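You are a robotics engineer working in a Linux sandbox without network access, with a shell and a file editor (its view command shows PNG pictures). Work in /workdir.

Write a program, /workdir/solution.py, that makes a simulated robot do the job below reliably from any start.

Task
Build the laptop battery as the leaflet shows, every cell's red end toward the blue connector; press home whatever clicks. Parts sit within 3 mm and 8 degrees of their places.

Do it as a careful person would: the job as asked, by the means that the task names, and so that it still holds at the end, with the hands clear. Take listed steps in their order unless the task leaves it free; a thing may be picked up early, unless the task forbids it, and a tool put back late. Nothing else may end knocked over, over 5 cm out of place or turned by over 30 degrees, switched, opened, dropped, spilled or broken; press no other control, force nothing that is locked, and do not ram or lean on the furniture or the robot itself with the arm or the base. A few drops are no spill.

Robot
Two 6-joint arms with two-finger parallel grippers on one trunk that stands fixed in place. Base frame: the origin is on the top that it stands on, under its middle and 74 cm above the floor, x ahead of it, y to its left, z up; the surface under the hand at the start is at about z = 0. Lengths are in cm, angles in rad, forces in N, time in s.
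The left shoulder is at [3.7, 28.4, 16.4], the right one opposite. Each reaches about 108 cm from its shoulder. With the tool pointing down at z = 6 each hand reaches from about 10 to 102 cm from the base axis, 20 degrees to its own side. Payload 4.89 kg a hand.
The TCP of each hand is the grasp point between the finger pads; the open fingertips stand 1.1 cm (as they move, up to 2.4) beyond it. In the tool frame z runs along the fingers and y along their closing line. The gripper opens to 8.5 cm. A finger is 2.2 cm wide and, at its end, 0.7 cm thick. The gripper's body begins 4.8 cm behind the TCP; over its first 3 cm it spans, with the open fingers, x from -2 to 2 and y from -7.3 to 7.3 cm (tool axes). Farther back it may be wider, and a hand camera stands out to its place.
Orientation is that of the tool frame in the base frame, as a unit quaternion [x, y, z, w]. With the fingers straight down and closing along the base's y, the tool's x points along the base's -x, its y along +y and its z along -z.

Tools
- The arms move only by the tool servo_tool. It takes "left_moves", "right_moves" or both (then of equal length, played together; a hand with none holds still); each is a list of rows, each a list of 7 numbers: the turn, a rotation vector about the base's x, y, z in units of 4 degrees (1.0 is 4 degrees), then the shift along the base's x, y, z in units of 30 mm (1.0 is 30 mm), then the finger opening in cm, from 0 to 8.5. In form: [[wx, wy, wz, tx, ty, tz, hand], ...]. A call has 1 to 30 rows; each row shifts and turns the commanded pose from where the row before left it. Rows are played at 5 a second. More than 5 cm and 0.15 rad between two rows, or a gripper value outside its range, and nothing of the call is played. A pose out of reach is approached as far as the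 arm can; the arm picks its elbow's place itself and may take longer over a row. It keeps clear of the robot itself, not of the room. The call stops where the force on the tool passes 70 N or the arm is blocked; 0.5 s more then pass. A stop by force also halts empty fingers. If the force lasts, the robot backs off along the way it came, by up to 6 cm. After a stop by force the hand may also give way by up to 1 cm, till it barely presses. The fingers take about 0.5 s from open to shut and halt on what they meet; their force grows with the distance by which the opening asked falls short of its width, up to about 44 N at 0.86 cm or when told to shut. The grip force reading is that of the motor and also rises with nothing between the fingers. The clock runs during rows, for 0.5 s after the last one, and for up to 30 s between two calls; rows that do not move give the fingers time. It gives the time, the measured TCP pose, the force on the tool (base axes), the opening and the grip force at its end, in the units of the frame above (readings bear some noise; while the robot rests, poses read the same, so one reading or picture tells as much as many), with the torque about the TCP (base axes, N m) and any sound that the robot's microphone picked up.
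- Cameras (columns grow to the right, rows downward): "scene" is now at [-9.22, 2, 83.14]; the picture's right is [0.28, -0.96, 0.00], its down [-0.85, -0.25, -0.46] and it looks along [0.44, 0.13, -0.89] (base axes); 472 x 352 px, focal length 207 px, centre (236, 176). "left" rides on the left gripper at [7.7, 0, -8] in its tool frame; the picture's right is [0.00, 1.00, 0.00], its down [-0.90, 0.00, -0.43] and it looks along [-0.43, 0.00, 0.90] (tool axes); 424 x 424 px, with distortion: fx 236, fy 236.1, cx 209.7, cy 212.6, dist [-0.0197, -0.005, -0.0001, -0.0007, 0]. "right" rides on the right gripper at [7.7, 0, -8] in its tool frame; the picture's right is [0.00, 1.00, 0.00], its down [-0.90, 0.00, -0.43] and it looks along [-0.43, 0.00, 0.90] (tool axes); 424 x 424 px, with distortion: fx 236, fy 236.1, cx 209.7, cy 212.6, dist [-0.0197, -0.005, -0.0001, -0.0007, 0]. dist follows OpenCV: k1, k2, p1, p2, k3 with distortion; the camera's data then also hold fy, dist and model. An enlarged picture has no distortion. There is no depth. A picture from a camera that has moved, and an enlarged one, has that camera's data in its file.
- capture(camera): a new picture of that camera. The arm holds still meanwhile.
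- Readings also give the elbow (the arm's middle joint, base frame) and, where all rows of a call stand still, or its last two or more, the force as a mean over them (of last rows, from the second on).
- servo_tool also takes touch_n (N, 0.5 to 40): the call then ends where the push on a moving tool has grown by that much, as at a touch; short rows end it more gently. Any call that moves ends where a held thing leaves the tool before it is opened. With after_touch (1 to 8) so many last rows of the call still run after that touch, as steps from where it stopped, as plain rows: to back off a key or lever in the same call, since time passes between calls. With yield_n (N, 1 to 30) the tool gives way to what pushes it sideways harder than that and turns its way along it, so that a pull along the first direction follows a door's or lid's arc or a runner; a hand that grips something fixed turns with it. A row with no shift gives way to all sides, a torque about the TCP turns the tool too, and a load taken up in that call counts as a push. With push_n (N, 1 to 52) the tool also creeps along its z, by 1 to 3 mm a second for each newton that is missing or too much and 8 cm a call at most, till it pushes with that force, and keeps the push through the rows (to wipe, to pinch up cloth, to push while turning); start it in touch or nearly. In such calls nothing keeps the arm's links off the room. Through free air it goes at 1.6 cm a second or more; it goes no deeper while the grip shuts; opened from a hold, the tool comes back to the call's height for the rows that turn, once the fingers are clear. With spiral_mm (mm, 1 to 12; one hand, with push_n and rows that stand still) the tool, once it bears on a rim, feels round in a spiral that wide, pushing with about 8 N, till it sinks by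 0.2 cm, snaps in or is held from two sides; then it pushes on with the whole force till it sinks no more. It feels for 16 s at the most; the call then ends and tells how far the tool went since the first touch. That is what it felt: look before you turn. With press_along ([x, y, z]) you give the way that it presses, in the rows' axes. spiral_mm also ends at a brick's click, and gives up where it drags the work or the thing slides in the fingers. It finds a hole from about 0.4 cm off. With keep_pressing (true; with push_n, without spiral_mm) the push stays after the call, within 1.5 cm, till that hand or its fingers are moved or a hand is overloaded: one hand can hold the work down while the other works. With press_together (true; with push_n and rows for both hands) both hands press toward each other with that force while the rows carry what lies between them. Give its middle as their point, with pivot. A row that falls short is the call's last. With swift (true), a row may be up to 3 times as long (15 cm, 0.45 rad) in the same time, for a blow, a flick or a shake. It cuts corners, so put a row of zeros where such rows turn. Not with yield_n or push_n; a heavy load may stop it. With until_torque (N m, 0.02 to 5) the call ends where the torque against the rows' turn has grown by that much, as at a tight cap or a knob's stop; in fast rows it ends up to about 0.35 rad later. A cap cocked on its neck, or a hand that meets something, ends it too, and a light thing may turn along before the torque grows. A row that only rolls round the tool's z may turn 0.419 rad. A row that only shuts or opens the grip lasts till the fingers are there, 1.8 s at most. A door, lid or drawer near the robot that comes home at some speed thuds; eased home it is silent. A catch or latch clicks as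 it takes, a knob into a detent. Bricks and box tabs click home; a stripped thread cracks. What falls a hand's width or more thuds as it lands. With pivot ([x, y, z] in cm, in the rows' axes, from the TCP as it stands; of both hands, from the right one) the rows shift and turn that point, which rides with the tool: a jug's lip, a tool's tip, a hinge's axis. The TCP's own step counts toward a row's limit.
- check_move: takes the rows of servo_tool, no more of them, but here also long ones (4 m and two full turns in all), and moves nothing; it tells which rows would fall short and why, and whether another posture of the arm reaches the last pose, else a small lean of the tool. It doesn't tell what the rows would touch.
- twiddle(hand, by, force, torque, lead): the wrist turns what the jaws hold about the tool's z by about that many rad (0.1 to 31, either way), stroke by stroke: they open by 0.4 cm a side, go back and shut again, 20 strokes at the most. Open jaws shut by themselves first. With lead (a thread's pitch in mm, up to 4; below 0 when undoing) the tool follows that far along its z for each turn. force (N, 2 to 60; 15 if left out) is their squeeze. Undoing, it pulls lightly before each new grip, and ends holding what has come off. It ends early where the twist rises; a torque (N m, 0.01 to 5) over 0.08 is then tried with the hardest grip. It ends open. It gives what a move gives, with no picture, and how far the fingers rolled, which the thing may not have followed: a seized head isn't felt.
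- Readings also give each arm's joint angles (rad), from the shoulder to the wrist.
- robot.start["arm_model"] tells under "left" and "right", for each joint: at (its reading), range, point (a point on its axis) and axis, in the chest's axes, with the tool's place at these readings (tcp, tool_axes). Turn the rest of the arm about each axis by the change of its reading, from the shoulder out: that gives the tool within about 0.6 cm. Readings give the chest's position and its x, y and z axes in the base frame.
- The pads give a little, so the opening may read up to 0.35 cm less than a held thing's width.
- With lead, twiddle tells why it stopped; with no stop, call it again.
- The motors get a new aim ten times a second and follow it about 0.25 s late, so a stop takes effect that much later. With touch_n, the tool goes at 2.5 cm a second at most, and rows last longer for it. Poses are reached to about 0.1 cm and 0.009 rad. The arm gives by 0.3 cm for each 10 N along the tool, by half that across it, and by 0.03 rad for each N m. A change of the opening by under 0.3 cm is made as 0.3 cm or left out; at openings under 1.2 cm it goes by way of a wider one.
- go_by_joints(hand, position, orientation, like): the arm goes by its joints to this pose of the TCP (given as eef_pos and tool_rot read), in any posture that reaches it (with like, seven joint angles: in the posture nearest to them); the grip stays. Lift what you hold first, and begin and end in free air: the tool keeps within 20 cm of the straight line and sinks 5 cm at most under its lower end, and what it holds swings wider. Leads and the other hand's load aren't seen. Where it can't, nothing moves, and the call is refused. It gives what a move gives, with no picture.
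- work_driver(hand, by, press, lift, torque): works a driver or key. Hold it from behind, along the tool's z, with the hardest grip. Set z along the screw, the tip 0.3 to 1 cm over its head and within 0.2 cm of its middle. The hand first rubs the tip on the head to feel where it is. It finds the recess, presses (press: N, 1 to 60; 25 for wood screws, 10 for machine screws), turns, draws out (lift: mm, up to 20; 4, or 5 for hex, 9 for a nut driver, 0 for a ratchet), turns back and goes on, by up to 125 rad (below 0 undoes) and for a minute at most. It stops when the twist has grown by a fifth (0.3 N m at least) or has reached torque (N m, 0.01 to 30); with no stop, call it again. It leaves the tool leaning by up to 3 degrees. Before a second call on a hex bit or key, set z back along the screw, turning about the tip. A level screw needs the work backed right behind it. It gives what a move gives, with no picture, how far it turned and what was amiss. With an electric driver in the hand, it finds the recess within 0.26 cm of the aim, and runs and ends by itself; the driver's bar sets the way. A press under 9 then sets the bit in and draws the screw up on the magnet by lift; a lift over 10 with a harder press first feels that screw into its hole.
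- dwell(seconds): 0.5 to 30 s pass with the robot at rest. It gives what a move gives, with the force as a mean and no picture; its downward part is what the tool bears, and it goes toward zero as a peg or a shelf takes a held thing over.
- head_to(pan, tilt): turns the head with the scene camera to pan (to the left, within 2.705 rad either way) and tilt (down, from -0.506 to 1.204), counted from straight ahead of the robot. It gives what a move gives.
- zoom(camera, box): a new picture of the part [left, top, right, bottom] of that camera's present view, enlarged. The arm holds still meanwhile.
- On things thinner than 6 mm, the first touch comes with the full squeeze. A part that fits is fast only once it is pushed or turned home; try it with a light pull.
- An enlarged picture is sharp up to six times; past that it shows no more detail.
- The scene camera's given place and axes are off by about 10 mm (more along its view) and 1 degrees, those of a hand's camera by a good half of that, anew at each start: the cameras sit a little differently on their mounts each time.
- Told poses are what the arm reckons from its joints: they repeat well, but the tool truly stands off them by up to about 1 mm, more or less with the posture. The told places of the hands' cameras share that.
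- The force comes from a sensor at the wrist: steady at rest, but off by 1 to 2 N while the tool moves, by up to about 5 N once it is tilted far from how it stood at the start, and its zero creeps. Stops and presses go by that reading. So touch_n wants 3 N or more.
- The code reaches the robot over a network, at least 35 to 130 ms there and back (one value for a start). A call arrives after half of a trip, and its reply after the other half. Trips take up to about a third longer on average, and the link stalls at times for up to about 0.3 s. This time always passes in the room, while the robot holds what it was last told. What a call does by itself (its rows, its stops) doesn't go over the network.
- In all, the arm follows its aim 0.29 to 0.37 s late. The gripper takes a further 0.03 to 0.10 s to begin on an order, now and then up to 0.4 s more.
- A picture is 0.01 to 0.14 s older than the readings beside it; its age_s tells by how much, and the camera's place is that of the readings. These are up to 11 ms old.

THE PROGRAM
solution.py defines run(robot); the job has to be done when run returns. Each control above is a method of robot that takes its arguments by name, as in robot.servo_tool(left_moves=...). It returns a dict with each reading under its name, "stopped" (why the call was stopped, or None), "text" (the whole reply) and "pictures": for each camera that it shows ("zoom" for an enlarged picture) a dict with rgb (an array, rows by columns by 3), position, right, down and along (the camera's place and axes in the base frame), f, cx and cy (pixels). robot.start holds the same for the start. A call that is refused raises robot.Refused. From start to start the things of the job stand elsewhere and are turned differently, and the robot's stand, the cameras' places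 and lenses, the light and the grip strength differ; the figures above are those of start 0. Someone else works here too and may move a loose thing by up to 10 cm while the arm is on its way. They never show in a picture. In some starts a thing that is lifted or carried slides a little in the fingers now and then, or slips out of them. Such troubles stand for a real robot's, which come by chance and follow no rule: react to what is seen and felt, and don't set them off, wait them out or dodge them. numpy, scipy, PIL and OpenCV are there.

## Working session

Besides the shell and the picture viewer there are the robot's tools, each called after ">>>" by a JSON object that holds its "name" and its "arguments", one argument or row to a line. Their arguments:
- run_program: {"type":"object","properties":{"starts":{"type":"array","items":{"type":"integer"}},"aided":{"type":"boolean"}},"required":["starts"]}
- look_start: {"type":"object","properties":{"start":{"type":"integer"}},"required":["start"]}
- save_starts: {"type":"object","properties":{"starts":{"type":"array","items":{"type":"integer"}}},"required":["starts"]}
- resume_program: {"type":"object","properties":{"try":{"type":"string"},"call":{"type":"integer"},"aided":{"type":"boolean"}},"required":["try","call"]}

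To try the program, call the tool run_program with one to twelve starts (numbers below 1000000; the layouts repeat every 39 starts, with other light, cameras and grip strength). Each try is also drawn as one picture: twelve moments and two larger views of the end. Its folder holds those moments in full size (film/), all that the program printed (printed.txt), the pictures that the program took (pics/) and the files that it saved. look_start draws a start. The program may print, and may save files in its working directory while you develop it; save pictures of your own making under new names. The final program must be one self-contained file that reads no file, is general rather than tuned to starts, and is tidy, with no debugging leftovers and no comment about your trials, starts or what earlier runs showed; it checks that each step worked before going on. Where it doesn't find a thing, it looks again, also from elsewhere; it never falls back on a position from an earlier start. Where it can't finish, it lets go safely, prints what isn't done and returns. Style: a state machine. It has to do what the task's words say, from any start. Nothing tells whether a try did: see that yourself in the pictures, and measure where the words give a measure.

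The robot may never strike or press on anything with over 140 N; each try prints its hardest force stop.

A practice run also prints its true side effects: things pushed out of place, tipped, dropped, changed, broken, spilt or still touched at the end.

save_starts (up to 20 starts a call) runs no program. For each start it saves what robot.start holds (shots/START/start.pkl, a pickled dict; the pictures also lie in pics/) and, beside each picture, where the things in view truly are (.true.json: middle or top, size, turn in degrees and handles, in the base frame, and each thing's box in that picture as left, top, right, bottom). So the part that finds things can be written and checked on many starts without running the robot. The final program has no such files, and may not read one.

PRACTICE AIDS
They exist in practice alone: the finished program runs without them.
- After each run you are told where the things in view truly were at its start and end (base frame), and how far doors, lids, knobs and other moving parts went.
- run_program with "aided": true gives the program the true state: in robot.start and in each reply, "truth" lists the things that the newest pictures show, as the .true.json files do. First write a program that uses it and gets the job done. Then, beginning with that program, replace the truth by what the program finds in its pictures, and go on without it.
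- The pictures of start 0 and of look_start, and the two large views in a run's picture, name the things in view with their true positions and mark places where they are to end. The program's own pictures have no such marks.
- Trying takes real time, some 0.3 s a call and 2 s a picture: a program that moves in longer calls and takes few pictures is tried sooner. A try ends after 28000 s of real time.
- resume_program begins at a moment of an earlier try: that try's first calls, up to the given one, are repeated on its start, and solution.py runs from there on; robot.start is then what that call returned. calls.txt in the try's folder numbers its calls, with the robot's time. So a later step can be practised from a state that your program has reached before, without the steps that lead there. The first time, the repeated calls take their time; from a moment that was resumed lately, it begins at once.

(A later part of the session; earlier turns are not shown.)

```bash
cd /workdir && wc -l src/*.py && cat build.sh && cat src/a_geom.py src/b_arm.py
```

```text
   137 src/a_geom.py
   299 src/b_arm.py
   207 src/c_vision.py
   148 src/d_shell.py
   555 src/e_parts.py
   143 src/f_bench.py
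   750 src/g_task.py
  2239 total
#!/bin/bash
cd /workdir
if [ "$1" = final ]; then cat src/*.py > solution.py; else
( cat src/*.py dev/log.py dev/trace.py; for f in "$@"; do cat $f; done ) > solution.py; fi
python3 -c "import ast;ast.parse(open('/workdir/solution.py').read())" && python3 dev/lint.py | grep -v "^attrs not"
"""Builds the laptop battery of the leaflet.  Lengths are in cm, forces in N, angles in degrees unless said."""
from functools import lru_cache
from itertools import product

import cv2
import numpy as np
from scipy.ndimage import gaussian_filter1d, map_coordinates
from scipy.optimize import least_squares
from scipy.spatial import ConvexHull
from scipy.spatial.transform import Rotation

# ---------------------------------------------------------------- geometry

X, Y, UP = np.eye(3)
DOWN = np.diag([-1.0, 1.0, -1.0])


def vec(*values):
    return np.array(values, float)


def unit(v):
    return v / np.linalg.norm(v)


def turn(axis, degrees):
    return Rotation.from_rotvec(unit(np.asarray(axis, float)) * np.radians(degrees)).as_matrix()


def rotvec(matrix):
    return Rotation.from_matrix(matrix).as_rotvec()


def angle_between(a, b):
    return np.degrees(np.arccos(np.clip(unit(a) @ unit(b), -1, 1)))


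def bearing(v):
    return np.degrees(np.arctan2(v[1], v[0]))


def square_to(v, normal):
    """The unit vector nearest to v that is square to a unit normal."""
    return unit(v - (v @ normal) * normal)


def wrap(degrees, period=360):
    return (degrees + period / 2) % period - period / 2


def axes(x, z):
    """Right-handed axes with z as given and x as near to the given one as can be."""
    z = unit(np.asarray(z, float))
    y = unit(np.cross(z, x))
    return np.column_stack([np.cross(y, z), y, z])


class Pose:
    """A place and three axes."""

    def __init__(self, p, R=np.eye(3)):
        self.p, self.R = np.array(p, float), np.array(R, float)

    def __call__(self, points):
        return np.asarray(points, float) @ self.R.T + self.p

    def __matmul__(self, other):
        return Pose(self(other.p), self.R @ other.R)

    def local(self, points):
        return (np.asarray(points, float) - self.p) @ self.R

    def inverse(self):
        return Pose(-self.p @ self.R, self.R.T)

    def shifted(self, by):
        return Pose(self.p + by, self.R)

    def raised(self, by):
        return self.shifted(UP * by)

    def turned(self, rotation, about):
        return Pose(about + rotation @ (self.p - about), rotation @ self.R)

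    def degrees_from(self, other):
        return np.degrees(np.linalg.norm(rotvec(self.R @ other.R.T)))

    def cm_from(self, other):
        return np.linalg.norm(self.p - other.p)


def flat_pose(p, yaw):
    return Pose(p, turn(UP, yaw))


def spin(axis, degrees):
    return Pose((0, 0, 0), turn(axis, degrees))


class Solid:
    """A box, or a cylinder along its own x, that the arms keep clear of."""

    def __init__(self, pose, size, cylinder=False):
        self.pose, self.half, self.cylinder = pose, np.asarray(size, float) / 2, cylinder

    def distance(self, points):
        q = np.abs(self.pose.local(np.atleast_2d(points)))
        if self.cylinder:
            q = np.column_stack([q[:, 0], np.hypot(q[:, 1], q[:, 2])]) - self.half[:2]
        else:
            q = q - self.half
        return np.linalg.norm(np.maximum(q, 0), axis=1) + np.minimum(q.max(axis=1), 0)

    def corners(self, margin=0.0):
        return self.pose(corners(2 * (self.half + margin)))


def corners(size, middle=(0, 0, 0)):
    return np.array(list(product((-0.5, 0.5), repeat=3))) * size + middle


def bevelled(size, bevel):
    return np.vstack([corners(size - 2 * bevel * (1 - axis)) for axis in np.eye(3)])


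def ring(middle, radius, a, b, count=24):
    t = np.linspace(0, 2 * np.pi, count, endpoint=False)[:, None]
    return np.asarray(middle) + radius * (np.cos(t) * a + np.sin(t) * b)


def skin(ranges, step):
    """Points all over the faces of the box that spans these ranges."""
    ticks = [np.linspace(lo, hi, int(np.ceil(abs(hi - lo) / step)) + 1) for lo, hi in ranges]
    grid = np.stack(np.meshgrid(*ticks, indexing="ij"), axis=-1)
    outside = np.ones(grid.shape[:3], bool)
    outside[1:-1, 1:-1, 1:-1] = False
    return grid[outside]


# ---------------------------------------------------------------- the arms

class Trouble(Exception):
    """A step did not work out; the state machine decides what comes next."""


CAMERA = Pose((7.7, 0, -8), turn(Y, -25.5) @ turn(UP, 90))
OPEN = 8.5
PAD_HALF = 1.1
UPPER_ARM, FOREARM, WRIST_LINK, WRIST_TO_TCP, WRIST_OFFSET = 42.5, 39.2, 10.0, 24.2, 13.35
FOLDED, ROLL_RANGE = 17.5, 169
TRAVEL_HEIGHT = 9.5
PALM = (((-2, 2), (-6.5, 6.5), (-7.8, -5.2)), ((-3.8, 3.8), (-4.3, 4.3), (-14, -7.8)),
        ((4, 9.6), (-2.6, 2.6), (-11.5, -7.3)), ((-5.6, -3.8), (-2.6, 2.6), (-12, -7.4)))
FINGER_BOXES = 8


def fingertip(opening):
    """How far the fingertips stand beyond the TCP."""
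    return np.sqrt(32.66 - (opening / 2 - 0.53) ** 2) - 3.32


def hand_boxes(opening):
    """The fingers and then the rest of the hand as boxes, each given by its ranges along the tool's axes."""
    tip, face = fingertip(opening), opening / 2
    finger = np.array([((-PAD_HALF, PAD_HALF), (face, face + 0.68), (tip - 3.7, tip)),
                       ((-0.75, 0.75), (face + 0.68, face + 1.35), (tip - 3.2, tip - 0.6)),
                       ((-1.4, 1.4), (face + 0.3, face + 2.2), (tip - 4.8, tip - 3.2)),
                       ((-1.7, 1.7), (face + 0.3, face + 3.2), (tip - 7, tip - 4.8))])
    return np.vstack([finger, finger * [[1], [-1], [1]], PALM])


def hand_solids(tool, opening):
    return [Solid(tool @ Pose(box.mean(axis=1)), np.ptp(box, axis=1)) for box in hand_boxes(opening)]


@lru_cache(maxsize=None)
def hand_points(opening):
    return np.vstack([skin(box, np.clip(np.ptp(box, axis=1).min() / 2, 0.35, 1.2)) for box in hand_boxes(opening)])


class Arm:
    """One arm with its gripper and its camera."""

    def __init__(self, robot, name):
        self.robot, self.name = robot, name
        self.side = 1 if name == "left" else -1
        self.base = np.add(robot.start["chest position"], robot.start["arm_model"][name]["point"][0])
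        self.lens = robot.start["pictures"][name]
        self.mount, self.white, self.calibrated = Pose((0, 0, 0)), None, False
        self.offset = np.zeros(3)   # from this arm's pictures to the frame that both arms share
        self.bias = np.zeros(3)     # from its pose readings to that frame
        self.snaps = 0
        self.station = None         # the name of the place where it waits
        self.grip = None            # how it holds a part
        self.read(robot.start)
        self.aim, self.opening = self.pose, OPEN
        self.align(self.lens)

    @property
    def load(self):
        """Points of the held part, in the tool's frame."""
        return None if self.grip is None else self.grip.held(self.grip.kind.points)

    @property
    def part_pose(self):
        return self.pose @ self.grip.held

    # readings

    def read(self, reply):
        rotation = Rotation.from_quat(reply[self.name + "_tool_rot"]).as_matrix()
        self.pose = Pose(reply[self.name + "_eef_pos"] + self.bias, rotation)
        self.width = reply[self.name + "_gripper_width"]
        self.force = np.array(reply[self.name + "_wrist_force"])
        self.snaps += any("snap" in line or "click" in line for line in reply["text"].splitlines() if line.startswith("heard"))

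    def align(self, picture):
        """Brings the pose readings into line with the place that a picture tells for the camera."""
        change = picture["position"] + self.offset - self.pose(CAMERA.p)
        self.bias, self.pose, self.aim = self.bias + change, self.pose.shifted(change), self.aim.shifted(change)

    # kinematics

    def wrist(self, p, z):
        """The wrist's middle, the way that the arm points, and the way from the forearm's end to the wrist."""
        middle = p - WRIST_TO_TCP * z
        out = (middle - self.base)[:2]
        pan = np.arctan2(out[1], out[0]) + self.side * np.arcsin(min(1, WRIST_OFFSET / np.linalg.norm(out)))
        ahead = vec(np.cos(pan), np.sin(pan), 0)
        return middle, ahead, unit(np.cross(z, np.cross(UP, ahead)))

    def roll(self, pose):
        z, x = pose.R[:, 2], -pose.R[:, 0]
        link = self.wrist(pose.p, z)[2]
        return np.degrees(np.arctan2(np.cross(x, link) @ z, link @ x))

    def posed(self, p, z, roll):
        return Pose(p, axes(-turn(-z, roll) @ self.wrist(p, z)[2], z))

    def forearm_end(self, pose):
        """How far out from the shoulder, and how far up, the forearm ends."""
        middle, ahead, link = self.wrist(pose.p, pose.R[:, 2])
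        joint = middle - WRIST_LINK * link - self.base
        return joint @ ahead, joint[2]

    def elbow_room(self, pose):
        """How much farther the wrist is from the shoulder than where the arm folds onto itself."""
        return np.hypot(*self.forearm_end(pose)) - FOLDED

    def links(self, pose):
        """Middles of balls of 5 cm radius that fill the wrist and the forearm; None if the pose is beyond reach."""
        z = pose.R[:, 2]
        middle, ahead, link = self.wrist(pose.p, z)
        joint, (out, up) = middle - WRIST_LINK * link, self.forearm_end(pose)
        span = np.hypot(out, up)
        if not 10 < span < UPPER_ARM + FOREARM - 0.7 or np.linalg.norm((middle - self.base)[:2]) < 20:
            return None
        lift = np.arctan2(up, out) + np.arccos((span ** 2 + UPPER_ARM ** 2 - FOREARM ** 2) / (2 * span * UPPER_ARM))
        elbow = self.base + UPPER_ARM * (np.cos(lift) * ahead + np.sin(lift) * UP)
        chain = [pose.p - 16 * z, middle, middle - 4 * z, middle + 3 * link, joint - 4 * link, joint,
                 self.base + out * ahead + up * UP, elbow]
        return np.vstack([np.linspace(a, b, 4) for a, b in zip(chain, chain[1:])])

    def clearance(self, pose, opening, solids, load=None):
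        """The least distance from the hand, its load and the arm to the solids; negative if the pose won't do."""
        balls = self.links(pose)
        if balls is None:
            return -9.0
        hand = hand_points(round(opening, 1))
        points = pose(hand if load is None else np.vstack([hand, load]))
        least = min(9.0, self.elbow_room(pose), (ROLL_RANGE - abs(self.roll(pose))) / 2)
        for solid in solids:
            least = min(least, solid.distance(balls).min() - 5)
            if solid.distance(pose.p)[0] < 20:
                least = min(least, solid.distance(points).min())
        return least

    def sweep(self, a, b, step=4.0, swing=7.5):
        """Poses from a to b, with the wrist rolling the way that its range allows."""
        roll_a, roll_b = self.roll(a), self.roll(b)
        count = int(np.ceil(max(a.cm_from(b) / step, a.degrees_from(b) / swing, 1e-6)))
        plain = a.degrees_from(b) < 20 and abs(roll_b - roll_a) < 180
        rotation = rotvec(b.R @ a.R.T)
        while True:
            poses = []
            for t in np.arange(1, count + 1) / count:
                p = a.p + (b.p - a.p) * t
                if plain:
                    poses.append(Pose(p, Rotation.from_rotvec(rotation * t).as_matrix() @ a.R))
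                else:
                    z = unit(a.R[:, 2] * (1 - t) + b.R[:, 2] * t)
                    poses.append(self.posed(p, z, roll_a + (roll_b - roll_a) * t))
            widest = max(p.degrees_from(q) for p, q in zip([a] + poses, poses))
            if widest <= swing + 0.3:
                return poses
            count = int(np.ceil(count * widest / swing))

    def trail(self, start, stops, **pace):
        return [p for a, b in zip([start] + stops, stops) for p in self.sweep(a, b, **pace)]

    def rows(self, poses, opening):
        return [[float(v) for v in (*np.degrees(rotvec(b.R @ a.R.T)) / 4, *(b.p - a.p) / 3, opening)]
                for a, b in zip([self.aim] + poses, poses)]

    # planning

    def reaches(self, stops):
        """Asks the robot whether it can pass through these poses."""
        for step in (2.5, 4, 6, 9, 14, 22, 40):
            poses = self.trail(self.aim, stops, step=step, swing=3 * step)
            if len(poses) <= 30:
                break
        try:
            reply = self.robot.check_move(**{self.name + "_moves": self.rows(poses[:30], self.opening)})
        except self.robot.Refused:
            return False
        return "every row is in reach" in reply["text"]

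    def route(self, goal, solids, opening=OPEN, then=(), ways=()):
        """Stops on a free way to goal, from where the arm can also go on through the poses of then; or None.

        The given ways are tried before the arm's own.
        """
        start, load = self.aim, self.load
        opening = opening if self.grip is None else self.grip.width
        margin = min(1.0, *(self.clearance(end, opening, solids, load) for end in (start, goal))) - 0.05
        if self.links(goal) is None:
            return None
        height = max(TRAVEL_HEIGHT, min(start.p[2], goal.p[2]))
        risen, over = (pose.raised(max(0, height - pose.p[2])) for pose in (start, goal))
        middle = self.posed(vec(31, (start.p[1] + goal.p[1]) / 2, max(height, 18)), -UP, (self.roll(start) + self.roll(goal)) / 2)
        backed = [pose.shifted(vec(np.clip(pose.p[0], 30, 36) - pose.p[0], 0, 3)) for pose in (risen, over)]
        refusals = 0
        for stops in (*ways, [goal], [risen, over, goal], [risen, middle, over, goal], [risen, *backed, over, goal],
                      [risen, middle, goal], [middle, goal]):
            stops = [b for a, b in zip([start] + stops, stops) if a.cm_from(b) > 0.01 or a.degrees_from(b) > 0.1] or [goal]
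            poses = self.trail(start, stops, step=2.0, swing=10)
            room = (self.clearance(p, opening, solids, load) - self.berth(p, start, goal, margin) for p in poses)
            if refusals < 2 + len(ways) and all(r >= 0 for r in room):
                if self.reaches(stops + list(then)):
                    return stops
                refusals += 1
        return None

    @staticmethod
    def berth(pose, start, goal, at_ends):
        """The room to leave round the arm: more in mid-way, where it is fast and cuts corners."""
        away = min(np.linalg.norm((pose.p - end.p)[:2]) for end in (start, goal))
        return min(1.4, at_ends + 0.2 * away)

    # moving

    def play(self, poses, **options):
        """Runs through the poses, one to a row; True if a touch ended it."""
        for first in range(0, len(poses), 30):
            batch = poses[first:first + 30]
            reply = self.robot.servo_tool(**{self.name + "_moves": self.rows(batch, self.opening)}, **options)
            self.read(reply)
            self.station = None
            stopped = reply["stopped"]
            self.aim = self.pose if stopped else batch[-1]
            if not stopped:
                continue
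            if "as much as was asked" in stopped:
                return True
            if "left the tool" in stopped:
                raise Trouble("the part slipped out of the fingers")
            raise Trouble("the %s arm was stopped: %s" % (self.name, stopped))
        return False

    def move(self, *stops, opening=None, step=4.0):
        """Goes through free air to the last stop and makes sure that it got there."""
        if opening is not None and self.grip is None:
            self.opening = opening
        goal = stops[-1]
        self.play(self.trail(self.aim, list(stops), step=step) + [goal])
        for attempt in range(5):
            if self.is_at(goal, 0.14, 0.7) or not self.is_at(goal, 4, 20) or np.linalg.norm(self.force) > 12:
                break
            if attempt % 2:
                self.aim = self.pose
            self.play(self.sweep(self.aim, goal, step=1.0) + [goal])
        if not self.is_at(goal, 0.3, 1.5):
            raise Trouble("the %s arm fell short" % self.name)

    def is_at(self, goal, cm, degrees):
        return self.pose.cm_from(goal) < cm and self.pose.degrees_from(goal) < degrees

    def settle(self):
        """Trims the last of the sideways error off the pose, for a close fit."""
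        goal = self.aim
        for _ in range(4):
            error = (goal.p - self.pose.p) * (1, 1, 0)
            if np.linalg.norm(error) < 0.045:
                return
            self.play([goal.shifted(0.7 * error)])
            self.aim = goal

    def feel(self, goal, force=4.0, step=0.12, fast_for=0.0):
        """Creeps straight to goal, the first stretch briskly; True if it met something on the way."""
        way = goal.p - self.aim.p
        fast_for = min(fast_for, np.linalg.norm(way) - 0.05)
        poses, start = [], self.aim
        if fast_for > 0:
            start = Pose(self.aim.p + unit(way) * fast_for, goal.R)
            poses = self.sweep(self.aim, start, step=0.45)
        return self.play(poses + self.sweep(start, goal, step=step) + [goal], touch_n=force)

    def push(self, most, lowest):
        """Presses straight down, ever harder, till a catch snaps, the force is reached or the TCP is as low as told."""
        snaps = self.snaps
        for _ in range(12):
            if self.snaps > snaps or self.force[2] > most - 2 or self.pose.p[2] < lowest:
                return
            self.play([self.aim.raised(-min(0.25, 0.03 * (most - self.force[2])))])

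    def set_fingers(self, opening):
        self.opening = min(OPEN, opening)
        self.play([self.aim] * 2)

    def has(self, grip):
        """Whether the fingers stand as far apart as they should in that grip."""
        return max(0.06, grip.width - 0.38) < self.width < grip.width + 0.35

    def snap(self, target=None, field=None):
        """A picture, enlarged round target so that it spans field cm there."""
        box = [0.0, 0.0, 424.0, 424.0]
        if target is not None:
            x, y, depth = (self.pose @ CAMERA @ self.mount).local(target)
            f = self.lens["f"]
            half = np.clip(f * field / 2 / depth, 35.5, 211)
            middle = np.clip(vec(self.lens["cx"] + f * x / depth, self.lens["cy"] + f * y / depth), half, 424 - half)
            box = [float(v) for v in (*(middle - half), *(middle + half))]
        picture = self.robot.zoom(camera=self.name, box=box)["pictures"]["zoom"]
        self.align(picture)
        return View(picture, self)
```

```bash
cd /workdir && cat src/c_vision.py src/d_shell.py
```

```text
# ---------------------------------------------------------------- pictures

HUES = {"red": (3, 20, 0.40), "green": (140, 42, 0.27), "gold": (43, 13, 0.48), "blue": (218, 20, 0.42),
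        "orange": (24, 9, 0.60)}


def ramp(values, middle, width):
    return np.clip((values - middle) / width + 0.5, 0, 1)


class View:
    """One picture with its camera."""

    def __init__(self, picture, arm):
        self.arm = arm
        self.told = Pose(picture["position"] + arm.offset, np.column_stack([picture[k] for k in ("right", "down", "along")]))
        self.f, self.centre = picture["f"], vec(picture["cx"], picture["cy"])
        rgb = cv2.GaussianBlur(picture["rgb"].astype(np.float32) / 255, (0, 0), 0.7)
        if arm.white is None:
            arm.white = self.colour_cast(rgb)
        self.rgb = rgb / arm.white
        self.grey = self.rgb.mean(axis=2)
        self.hue, self.saturation, self.value = cv2.split(cv2.cvtColor(self.rgb, cv2.COLOR_RGB2HSV))
        self.maps, self.blind = {}, np.zeros(self.grey.shape, np.float32)
        self.hide(hand_solids(arm.pose, arm.width)[:FINGER_BOXES], 0.04)

    @staticmethod
    def colour_cast(rgb):
        """The colour of the pale things that fill most of a wide view."""
        pixels = rgb.reshape(-1, 3)
        top = pixels.max(axis=1)
        pale = pixels[(top > np.median(top) * 0.7) & (top < 0.98) & (pixels.min(axis=1) > 0.68 * top)]
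        cast = np.mean(pale / pale.mean(axis=1, keepdims=True), axis=0) if len(pale) else np.ones(3)
        return cast.astype(np.float32)

    @property
    def camera(self):
        return self.told @ self.arm.mount

    def project(self, points):
        q = self.camera.local(points)
        return self.centre + self.f * q[..., :2] / np.maximum(q[..., 2:], 0.1)

    def scale(self, point):
        """Pixels to the cm at a point."""
        return self.f / max(self.camera.local(point)[2], 0.1)

    def rays(self, pixels):
        q = (np.asarray(pixels, float) - self.centre) / self.f
        return np.concatenate([q, np.ones_like(q[..., :1])], axis=-1) @ self.camera.R.T

    def at_height(self, pixels, z):
        rays, origin = self.rays(pixels), self.camera.p
        return origin + rays * ((z - origin[2]) / np.minimum(rays[..., 2:], -0.05))

    def inside(self, pixels, margin=0):
        return np.all((pixels >= margin) & (pixels <= np.array(self.grey.shape[::-1]) - 1 - margin), axis=-1)

    def sample(self, image, pixels):
        return map_coordinates(image, [pixels[..., 1], pixels[..., 0]], order=1, mode="nearest")

    def tint(self, name):
        """How much each pixel has the named colour or shade."""
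        if name not in self.maps:
            self.maps[name] = self.make_tint(name).astype(np.float32)
        return self.maps[name]

    def make_tint(self, name):
        if name == "cell":
            return np.minimum(1, cv2.morphologyEx(self.tint("green") + self.tint("red"), cv2.MORPH_CLOSE, np.ones((5, 5))))
        if name == "circuit":
            hue = cv2.cvtColor(cv2.GaussianBlur(self.rgb, (0, 0), 1.2), cv2.COLOR_RGB2HSV)[..., 0]
            return self.tint("green") * (1 - 0.7 * ramp(hue, 153, 14))
        if name == "bright":
            return np.log(np.maximum(self.rgb.min(axis=2), 0.03)) * 2.2
        if name == "dark":
            return -np.minimum(self.value / np.percentile(self.value, 85), 1) * 1.8
        if name == "pale":
            shrink = 2 / self.scale(self.at_height(vec(212, 212), 1))
            small = cv2.resize(np.clip(self.grey * 200, 1, 255).astype(np.uint8), None, None, shrink, shrink, cv2.INTER_AREA)
            return self.grey * 200 / cv2.resize(cv2.medianBlur(small, 15), self.grey.shape[::-1]) * (self.saturation < 0.25)
        hue, spread, least = HUES[name]
        return ramp(spread - np.abs(wrap(self.hue - hue)), 0, 8) * ramp(self.saturation, least, 0.2) * ramp(self.value, 0.1, 0.08)

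    def mask(self, tint, level, operation=cv2.MORPH_OPEN, pixels=3):
        return cv2.morphologyEx((self.tint(tint) > level).astype(np.uint8), operation, np.ones((pixels, pixels))) > 0

    def hide(self, solids, margin):
        """Marks the pixels that the solids cover as telling nothing of what is behind them."""
        for solid in solids:
            points = solid.corners(margin)
            if self.camera.local(points)[:, 2].min() > 0.5:
                cv2.fillConvexPoly(self.blind, cv2.convexHull(self.project(points).round().astype(np.int32)), 1)

    def blobs(self, mask, z):
        """The patches of a mask as (middle, area, outline), laid on the level z."""
        count, labels, stats, middles = cv2.connectedComponentsWithStats((mask & (self.blind < 0.5)).astype(np.uint8))
        found = []
        for index in range(1, count):
            if stats[index, cv2.CC_STAT_AREA] >= 4:
                middle, across, down = self.at_height(middles[index] + [[0, 0], [1, 0], [0, 1]], z)
                area = stats[index, cv2.CC_STAT_AREA] * np.linalg.norm(np.cross(across - middle, down - middle))
                hull = cv2.convexHull(np.argwhere(labels == index)[:, ::-1].astype(np.int32))[:, 0]
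                found.append((middle, area, self.at_height(hull, z)))
        return found

    def edges(self, points, pose, tint, sign, reach):
        """Spots on the outline of a convex body, their outward normals, and where the picture has its edge."""
        pixels = self.project(pose(points))
        order = ConvexHull(pixels, qhull_options="QJ").vertices
        nexts = np.roll(order, -1)
        sides = pixels[nexts] - pixels[order]
        lengths = np.maximum(np.linalg.norm(sides, axis=1), 1e-9)
        counts = np.round(lengths / max(5, lengths.sum() / 110)).astype(int)
        counts = np.maximum(counts, (5 if len(order) <= 6 else 1) * (lengths > 2))
        index = np.repeat(np.arange(len(order)), counts)
        share = np.concatenate([np.linspace(0, 1, n + 2)[1:-1] for n in counts])[:, None]
        spots = points[order[index]] * (1 - share) + points[nexts[index]] * share
        normals = sides[index][:, ::-1] * (1, -1) / lengths[index][:, None]
        pixels = self.project(pose(spots))
        shown = self.inside(pixels, 4) & (self.sample(self.blind, pixels) < 0.5)
        spots, normals, pixels = spots[shown], normals[shown], pixels[shown]
        if not len(spots):
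            return spots, normals, pixels, np.zeros(0, bool)
        span = max(2.0, reach * self.scale(pose.p))
        band = int(np.clip(span / 2, 4, 8))
        offsets = np.arange(-int(2 * span) - band, int(2 * span) + band + 1) / 2
        sums = np.cumsum(self.sample(self.tint(tint), pixels[:, None] + offsets[:, None] * normals[:, None]), axis=1)
        steps = (2 * sums[:, band:-band] - sums[:, :-2 * band] - sums[:, 2 * band:]) / band
        steps = sign * steps if sign else np.abs(steps)
        offsets = offsets[band:-band] + 0.25
        best = np.argmax(steps * (1 - 0.35 * (offsets / span) ** 2), axis=1)
        peak = steps[np.arange(len(best)), best]
        near = np.abs(offsets - offsets[best][:, None]) <= band / 2
        weights = np.maximum(steps - 0.6 * peak[:, None], 0) * near + 1e-9 * near
        shift = (weights * offsets).sum(axis=1) / weights.sum(axis=1)
        return spots, normals, pixels + shift[:, None] * normals, peak > 0.25


LEVEL = vec(0.5, 0.5, 0.02, 0.1, 0.1, 10)


def fit(kind, start, views, spread, frame=np.eye(3), reach=0.5):
    """Moves a model till its outline lies on the edges in the views; gives the pose and the share of the outline found.

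    spread tells how far the pose may be from start: in cm along, and in degrees about, the axes of frame.
    """
    spread = np.concatenate([spread[:3], np.radians(spread[3:])])
    delta, support = np.zeros(6), 0.0

    def moved(d):
        return Pose(start.p + frame @ d[:3], Rotation.from_rotvec(frame @ d[3:]).as_matrix() @ start.R)

    for span in (reach, reach, reach / 2, max(reach / 4, 0.08), 0.07):
        pose = moved(delta)
        matches = [(view, *view.edges(points, pose, tint, sign, span))
                   for view in views for points, tint, sign in kind.outlines(view, pose)]
        matches = [m for m in matches if len(m[1])]
        if not matches:
            return start, 0.0
        found = np.concatenate([m[4] for m in matches])
        grain = np.concatenate([np.full(len(m[1]), np.hypot(0.012, 0.5 / m[0].scale(pose.p))) for m in matches])

        def misses(d):
            at = moved(d)
            return np.concatenate([((view.project(at(spots)) - edge) * normals).sum(axis=1) / view.scale(pose.p)
                                   for view, spots, normals, edge, _ in matches])

        for _ in range(4):
            miss = misses(delta)
            slopes = np.column_stack([(misses(delta + 1e-4 * e) - miss) / 1e-4 for e in np.eye(6)])
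            weight = found / (1 + (miss / np.maximum(span / 3, grain)) ** 2) / (8 * grain ** 2)
            normal = slopes.T @ (slopes * weight[:, None]) + np.diag(spread ** -2.0)
            delta = delta - np.linalg.solve(normal, slopes.T @ (weight * miss) + delta / spread ** 2)
        support = np.sum(found * np.exp(-(misses(delta) / (0.03 + 2 * grain)) ** 2)) / max(len(found), 12)
    return moved(delta), support


def outline_merit(view, plane, outline):
    """How well a line of points in the x, y plane of a pose runs along edges in a view, give or take a little shift."""
    shifts = np.array(list(product(np.arange(-10, 11) * 0.015, repeat=2)))
    channels, total = cv2.split(np.log(view.rgb + 0.03)), 0
    for a, b in zip(outline, outline[1:]):
        spots = np.linspace(a, b, round(np.linalg.norm(b - a) / 0.02))[1:-1] + shifts[:, None]
        step = 0.025 * unit(vec(b[1] - a[1], a[0] - b[0]))
        inner, outer = (view.project(plane.p + (spots + side * step) @ plane.R[:, :2].T) for side in (1, -1))
        contrast = np.linalg.norm([view.sample(channel, inner) - view.sample(channel, outer) for channel in channels], axis=0)
        total = total + np.sqrt(contrast).sum(axis=1)
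    return total.max()


def triangulate(view_a, pixels_a, view_b, pixels_b):
    """Where the rays through matched pixels meet, and by how much they miss each other."""
    a, b = view_a.rays(pixels_a), view_b.rays(pixels_b)
    gap = view_b.camera.p - view_a.camera.p
    across = np.cross(a, b)
    square = (across ** 2).sum(axis=1)
    along = (np.cross(gap, b) * across).sum(axis=1) / square
    return view_a.camera.p + a * along[:, None], np.abs(across @ gap) / np.sqrt(square)


def rectangle(outline):
    """Middle, length, width and heading of the smallest rectangle round a level outline."""
    (x, y), (a, b), heading = cv2.minAreaRect(outline[:, :2].astype(np.float32))
    return vec(x, y, outline[0, 2]), max(a, b), min(a, b), heading if a >= b else heading + 90


# ---------------------------------------------------------------- the lower shell
# Its frame: the origin is under its middle, on the board; x runs toward the connector, y toward the
# protection board's channel, z up.

SHELL_SIZE = vec(24.18, 5.6, 1.0)
FLOOR = WALL = 0.2
MIDDLE_RIB = -0.25
ROWS = (0.85, -1.35)
SLOTS = (-11.175, -4.315, 2.545, 9.405)
BAYS = (-7.745, -0.885, 5.975)
PEGS = (-5.775, 1.085, 7.945)
CROSSES = np.array([(bay + 2.64, row, FLOOR) for bay in BAYS for row in ROWS])
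BOARD_SIZE, BOARD_MIDDLE = vec(68, 27, 1.0), vec(0, 0.5, -0.5)


def find_crosses(view, z, guess=None):
    """The shell's rough pose from the red plus signs on its floor, and the pixel of each one that shows whole."""
    marks = np.array([middle for middle, area, _ in view.blobs(view.tint("red") > 0.3, z) if 0.06 < area < 0.7])
    best, spots, most = None, None, 3.0
    for a, b, cross in product(marks, marks, CROSSES[:4]):
        scale = np.linalg.norm(b - a) / (BAYS[1] - BAYS[0])
        if abs(scale - 1) > 0.2:
            continue
        rotation = turn(UP, bearing(b - a))
        pattern = a + scale * (CROSSES - cross) @ rotation.T
        pose = Pose(pattern.mean(axis=0) - rotation @ CROSSES.mean(axis=0), rotation)
        hits = np.sum(np.linalg.norm(pattern[:, None] - marks, axis=2).min(axis=1) < 0.4)
        blank_end = view.project(a + scale * ([(u, v, 0.5) for u in (-10.2, -10.7, -11.2) for v in ROWS] - cross) @ rotation.T)
        merit = hits - np.median(view.sample(view.value, blank_end))
        likely = hits > 4 if guess is None else pose.cm_from(guess) < 3.3 and pose.degrees_from(guess) < 15
        if likely and merit > most:
            best, spots, most = pose, pattern, merit
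    if best is None:
        return None, {}
    redness = np.maximum(view.rgb[..., 0] - view.rgb[..., 1] - 0.04, 0)
    rows, columns = np.indices(redness.shape)
    found = {}
    for index, cross in enumerate(spots):
        mark = marks[np.argmin(np.linalg.norm(marks - cross, axis=1))]
        pixel, radius = view.project(mark), 0.6 * view.scale(mark)
        if np.linalg.norm(mark - cross) < 0.4 and view.inside(pixel, radius):
            weights = redness * (np.hypot(columns - pixel[0], rows - pixel[1]) < radius)
            weights = np.minimum(weights, 0.6 * weights.max())
            pixel = vec((weights * columns).sum(), (weights * rows).sum()) / weights.sum()
            arms = view.at_height(pixel, mark[2]) + 0.26 * np.array([best.R[:, 0], -best.R[:, 0], best.R[:, 1], -best.R[:, 1]])
            if view.sample(weights, view.project(arms)).min() > 0.6 * weights.max():
                found[index] = pixel
    return best, found


def solve_mount(arm, sightings, shell):
    """Finds how the camera really sits on the hand, and the shell's pose, from the crosses in several views."""
    def unpack(q):
        return (Pose(q[:3], Rotation.from_rotvec(q[3:6]).as_matrix()),
                Pose(shell.p + q[6:9], turn(UP, q[9]) @ shell.R))

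    def misses(q):
        arm.mount, pose = unpack(q)
        seen = [(view.project(pose(CROSSES[i])) - pixel) / view.scale(pose(CROSSES[i]))
                for view, crosses in sightings for i, pixel in crosses.items()]
        return np.concatenate([np.ravel(seen), 0.02 * q[:3], 1.2 * q[3:6]])

    result = least_squares(misses, np.zeros(10), loss="soft_l1", f_scale=0.03, x_scale="jac")
    error = np.sqrt(np.mean(misses(result.x)[:-6] ** 2))
    return unpack(result.x)[1], error


RIM_SHIFTS = np.arange(-70, 71) / 100


def rim_merits(view, shell, ends, outward):
    """How well a stretch of the shell's rim shows at each of RIM_SHIFTS along outward: as two steps up, and then no more."""
    margin = round(100 * WALL)
    across = np.arange(-70 - margin, 71 + margin) / 100
    pixels = view.project(shell(np.linspace(*ends, 40)[:, None] + across[:, None] * outward))
    shown = np.all(view.inside(pixels) & (view.sample(view.blind, pixels) < 0.5) | (np.abs(across) > 0.3), axis=1)
    if shown.sum() < 10:
        return np.zeros(len(RIM_SHIFTS))
    shades = np.log(view.sample(view.grey, pixels[shown]) + 0.02)
    steps = np.clip(gaussian_filter1d(np.median(shades, axis=0), 2, order=1) * 100, -4, 4)
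    inner, outer, beyond = steps[:-2 * margin], steps[margin:-margin], steps[2 * margin:]
    return np.maximum(0, np.sqrt(np.maximum(inner, 0) * np.maximum(outer, 0)) - np.abs(beyond))


def measure_shell(views, shell):
    """The shell's pose from its rim in a view from above each of its ends; None if too little of the rim shows."""
    length, width, top = SHELL_SIZE * (0.5, 0.5, 1)
    views = sorted(views, key=lambda view: shell.local(view.camera.p)[0])
    for _ in range(2):
        pairs = [[rim_merits(view, shell, [(end * length, v, top) for v in (-1, 1)], end * X) for end, view in zip((-1, 1), views)]]
        pairs += [[rim_merits(view, shell, [(end * u, side * width, top) for u in (6.5, 10)], side * Y) for side in (-1, 1)]
                  for end, view in zip((-1, 1), views)]
        merits = [gaussian_filter1d(low[::-1] + high, 3) * (1 - RIM_SHIFTS ** 2) for low, high in pairs]
        if min(merit.max() for merit in merits) < 0.3:
            return None
        along, left, right = (RIM_SHIFTS[np.argmax(merit)] for merit in merits)
        shell = shell @ flat_pose((along, (left + right) / 2, 0), np.degrees((right - left) / 16.5))
    return shell


LEAFLET_SIZE, LEAFLET_LEAN = vec(42, 31, 0.6), 60


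def leaflet_pose(foot, yaw, lean=LEAFLET_LEAN):
    """The leaflet's frame: the origin in the middle of its lower edge, x along that edge, y up the sheet."""
    return Pose(foot, turn(UP, yaw) @ turn(X, lean))


def find_leaflet(view_a, view_b, guess):
    """The leaflet's pose, from the print on it as seen from two places; None if too little of it shows."""
    per_cm = 6
    xs, ys = np.meshgrid(np.arange(-34, 34, 1 / per_cm), np.arange(-3, 30, 1 / per_cm))
    sheet = guess(np.dstack([xs, ys, 0 * xs]))
    images, usable = [], np.ones(xs.shape, bool)
    for view in (view_a, view_b):
        pixels = view.project(sheet)
        usable &= view.inside(pixels, 6) & (view.sample(cv2.dilate(view.blind, np.ones((15, 15))), pixels) < 0.5)
        grey = view.sample(view.grey, pixels)
        images.append(np.clip(128 + 200 * (grey / (cv2.GaussianBlur(grey, (0, 0), 12) + 0.02) - 1), 0, 255).astype(np.uint8))
    first = cv2.goodFeaturesToTrack(images[0], 500, 0.01, 5, mask=usable.astype(np.uint8))
    if first is None:
        return None
    second = cv2.calcOpticalFlowPyrLK(images[0], images[1], first, None, winSize=(15, 15), maxLevel=2)[0]
    pixels = [view.project(guess(np.column_stack([spots[:, 0] / per_cm + (-34, -3), np.zeros(len(spots))])))
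              for view, spots in ((view_a, first), (view_b, second))]
    points, gaps = triangulate(view_a, pixels[0], view_b, pixels[1])
    points = points[(gaps < 0.2) & (points[:, 2] > guess.p[2] + 1.5) & (np.abs(guess.local(points)[:, 2]) < 8)]
    if len(points) < 30:
        return None
    local = guess.local(points)
    terms = np.column_stack([np.ones(len(local)), local[:, 0], local[:, 1]])
    plane = vec(np.median(local[:, 2]), 0, 0)
    for softness in (1.0, 0.3, 0.1):
        plane = least_squares(lambda q: terms @ q - local[:, 2], plane, loss="cauchy", f_scale=softness).x
    on = points[np.abs(terms @ plane - local[:, 2]) < 0.3]
    if len(on) < 30:
        return None
    normal = guess.R @ unit(vec(-plane[1], -plane[2], 1))
    rotation = axes(np.cross(UP, normal), normal)
    middle = on.mean(axis=0)
    leaflet = Pose(middle + rotation[:, 1] * (guess.p[2] - middle[2]) / rotation[2, 1], rotation)
    xs, ys = np.meshgrid(np.arange(-32, 32, 0.2), np.arange(5, 7, 0.2))
    row = np.maximum(*(view.sample(view.grey, view.project(leaflet(np.dstack([xs, ys, 0 * xs])))) for view in (view_a, view_b)))
    drawn = np.mean(row < 0.7 * np.percentile(row, 80), axis=0)
    cover = [drawn[np.abs(xs[0] - x) < 19.8].sum() - drawn[np.abs(np.abs(xs[0] - x) - 21.3) < 1.5].sum() for x in xs[0]]
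    return leaflet.shifted(rotation[:, 0] * xs[0][np.array(cover) > max(cover) - 0.5].mean())
```

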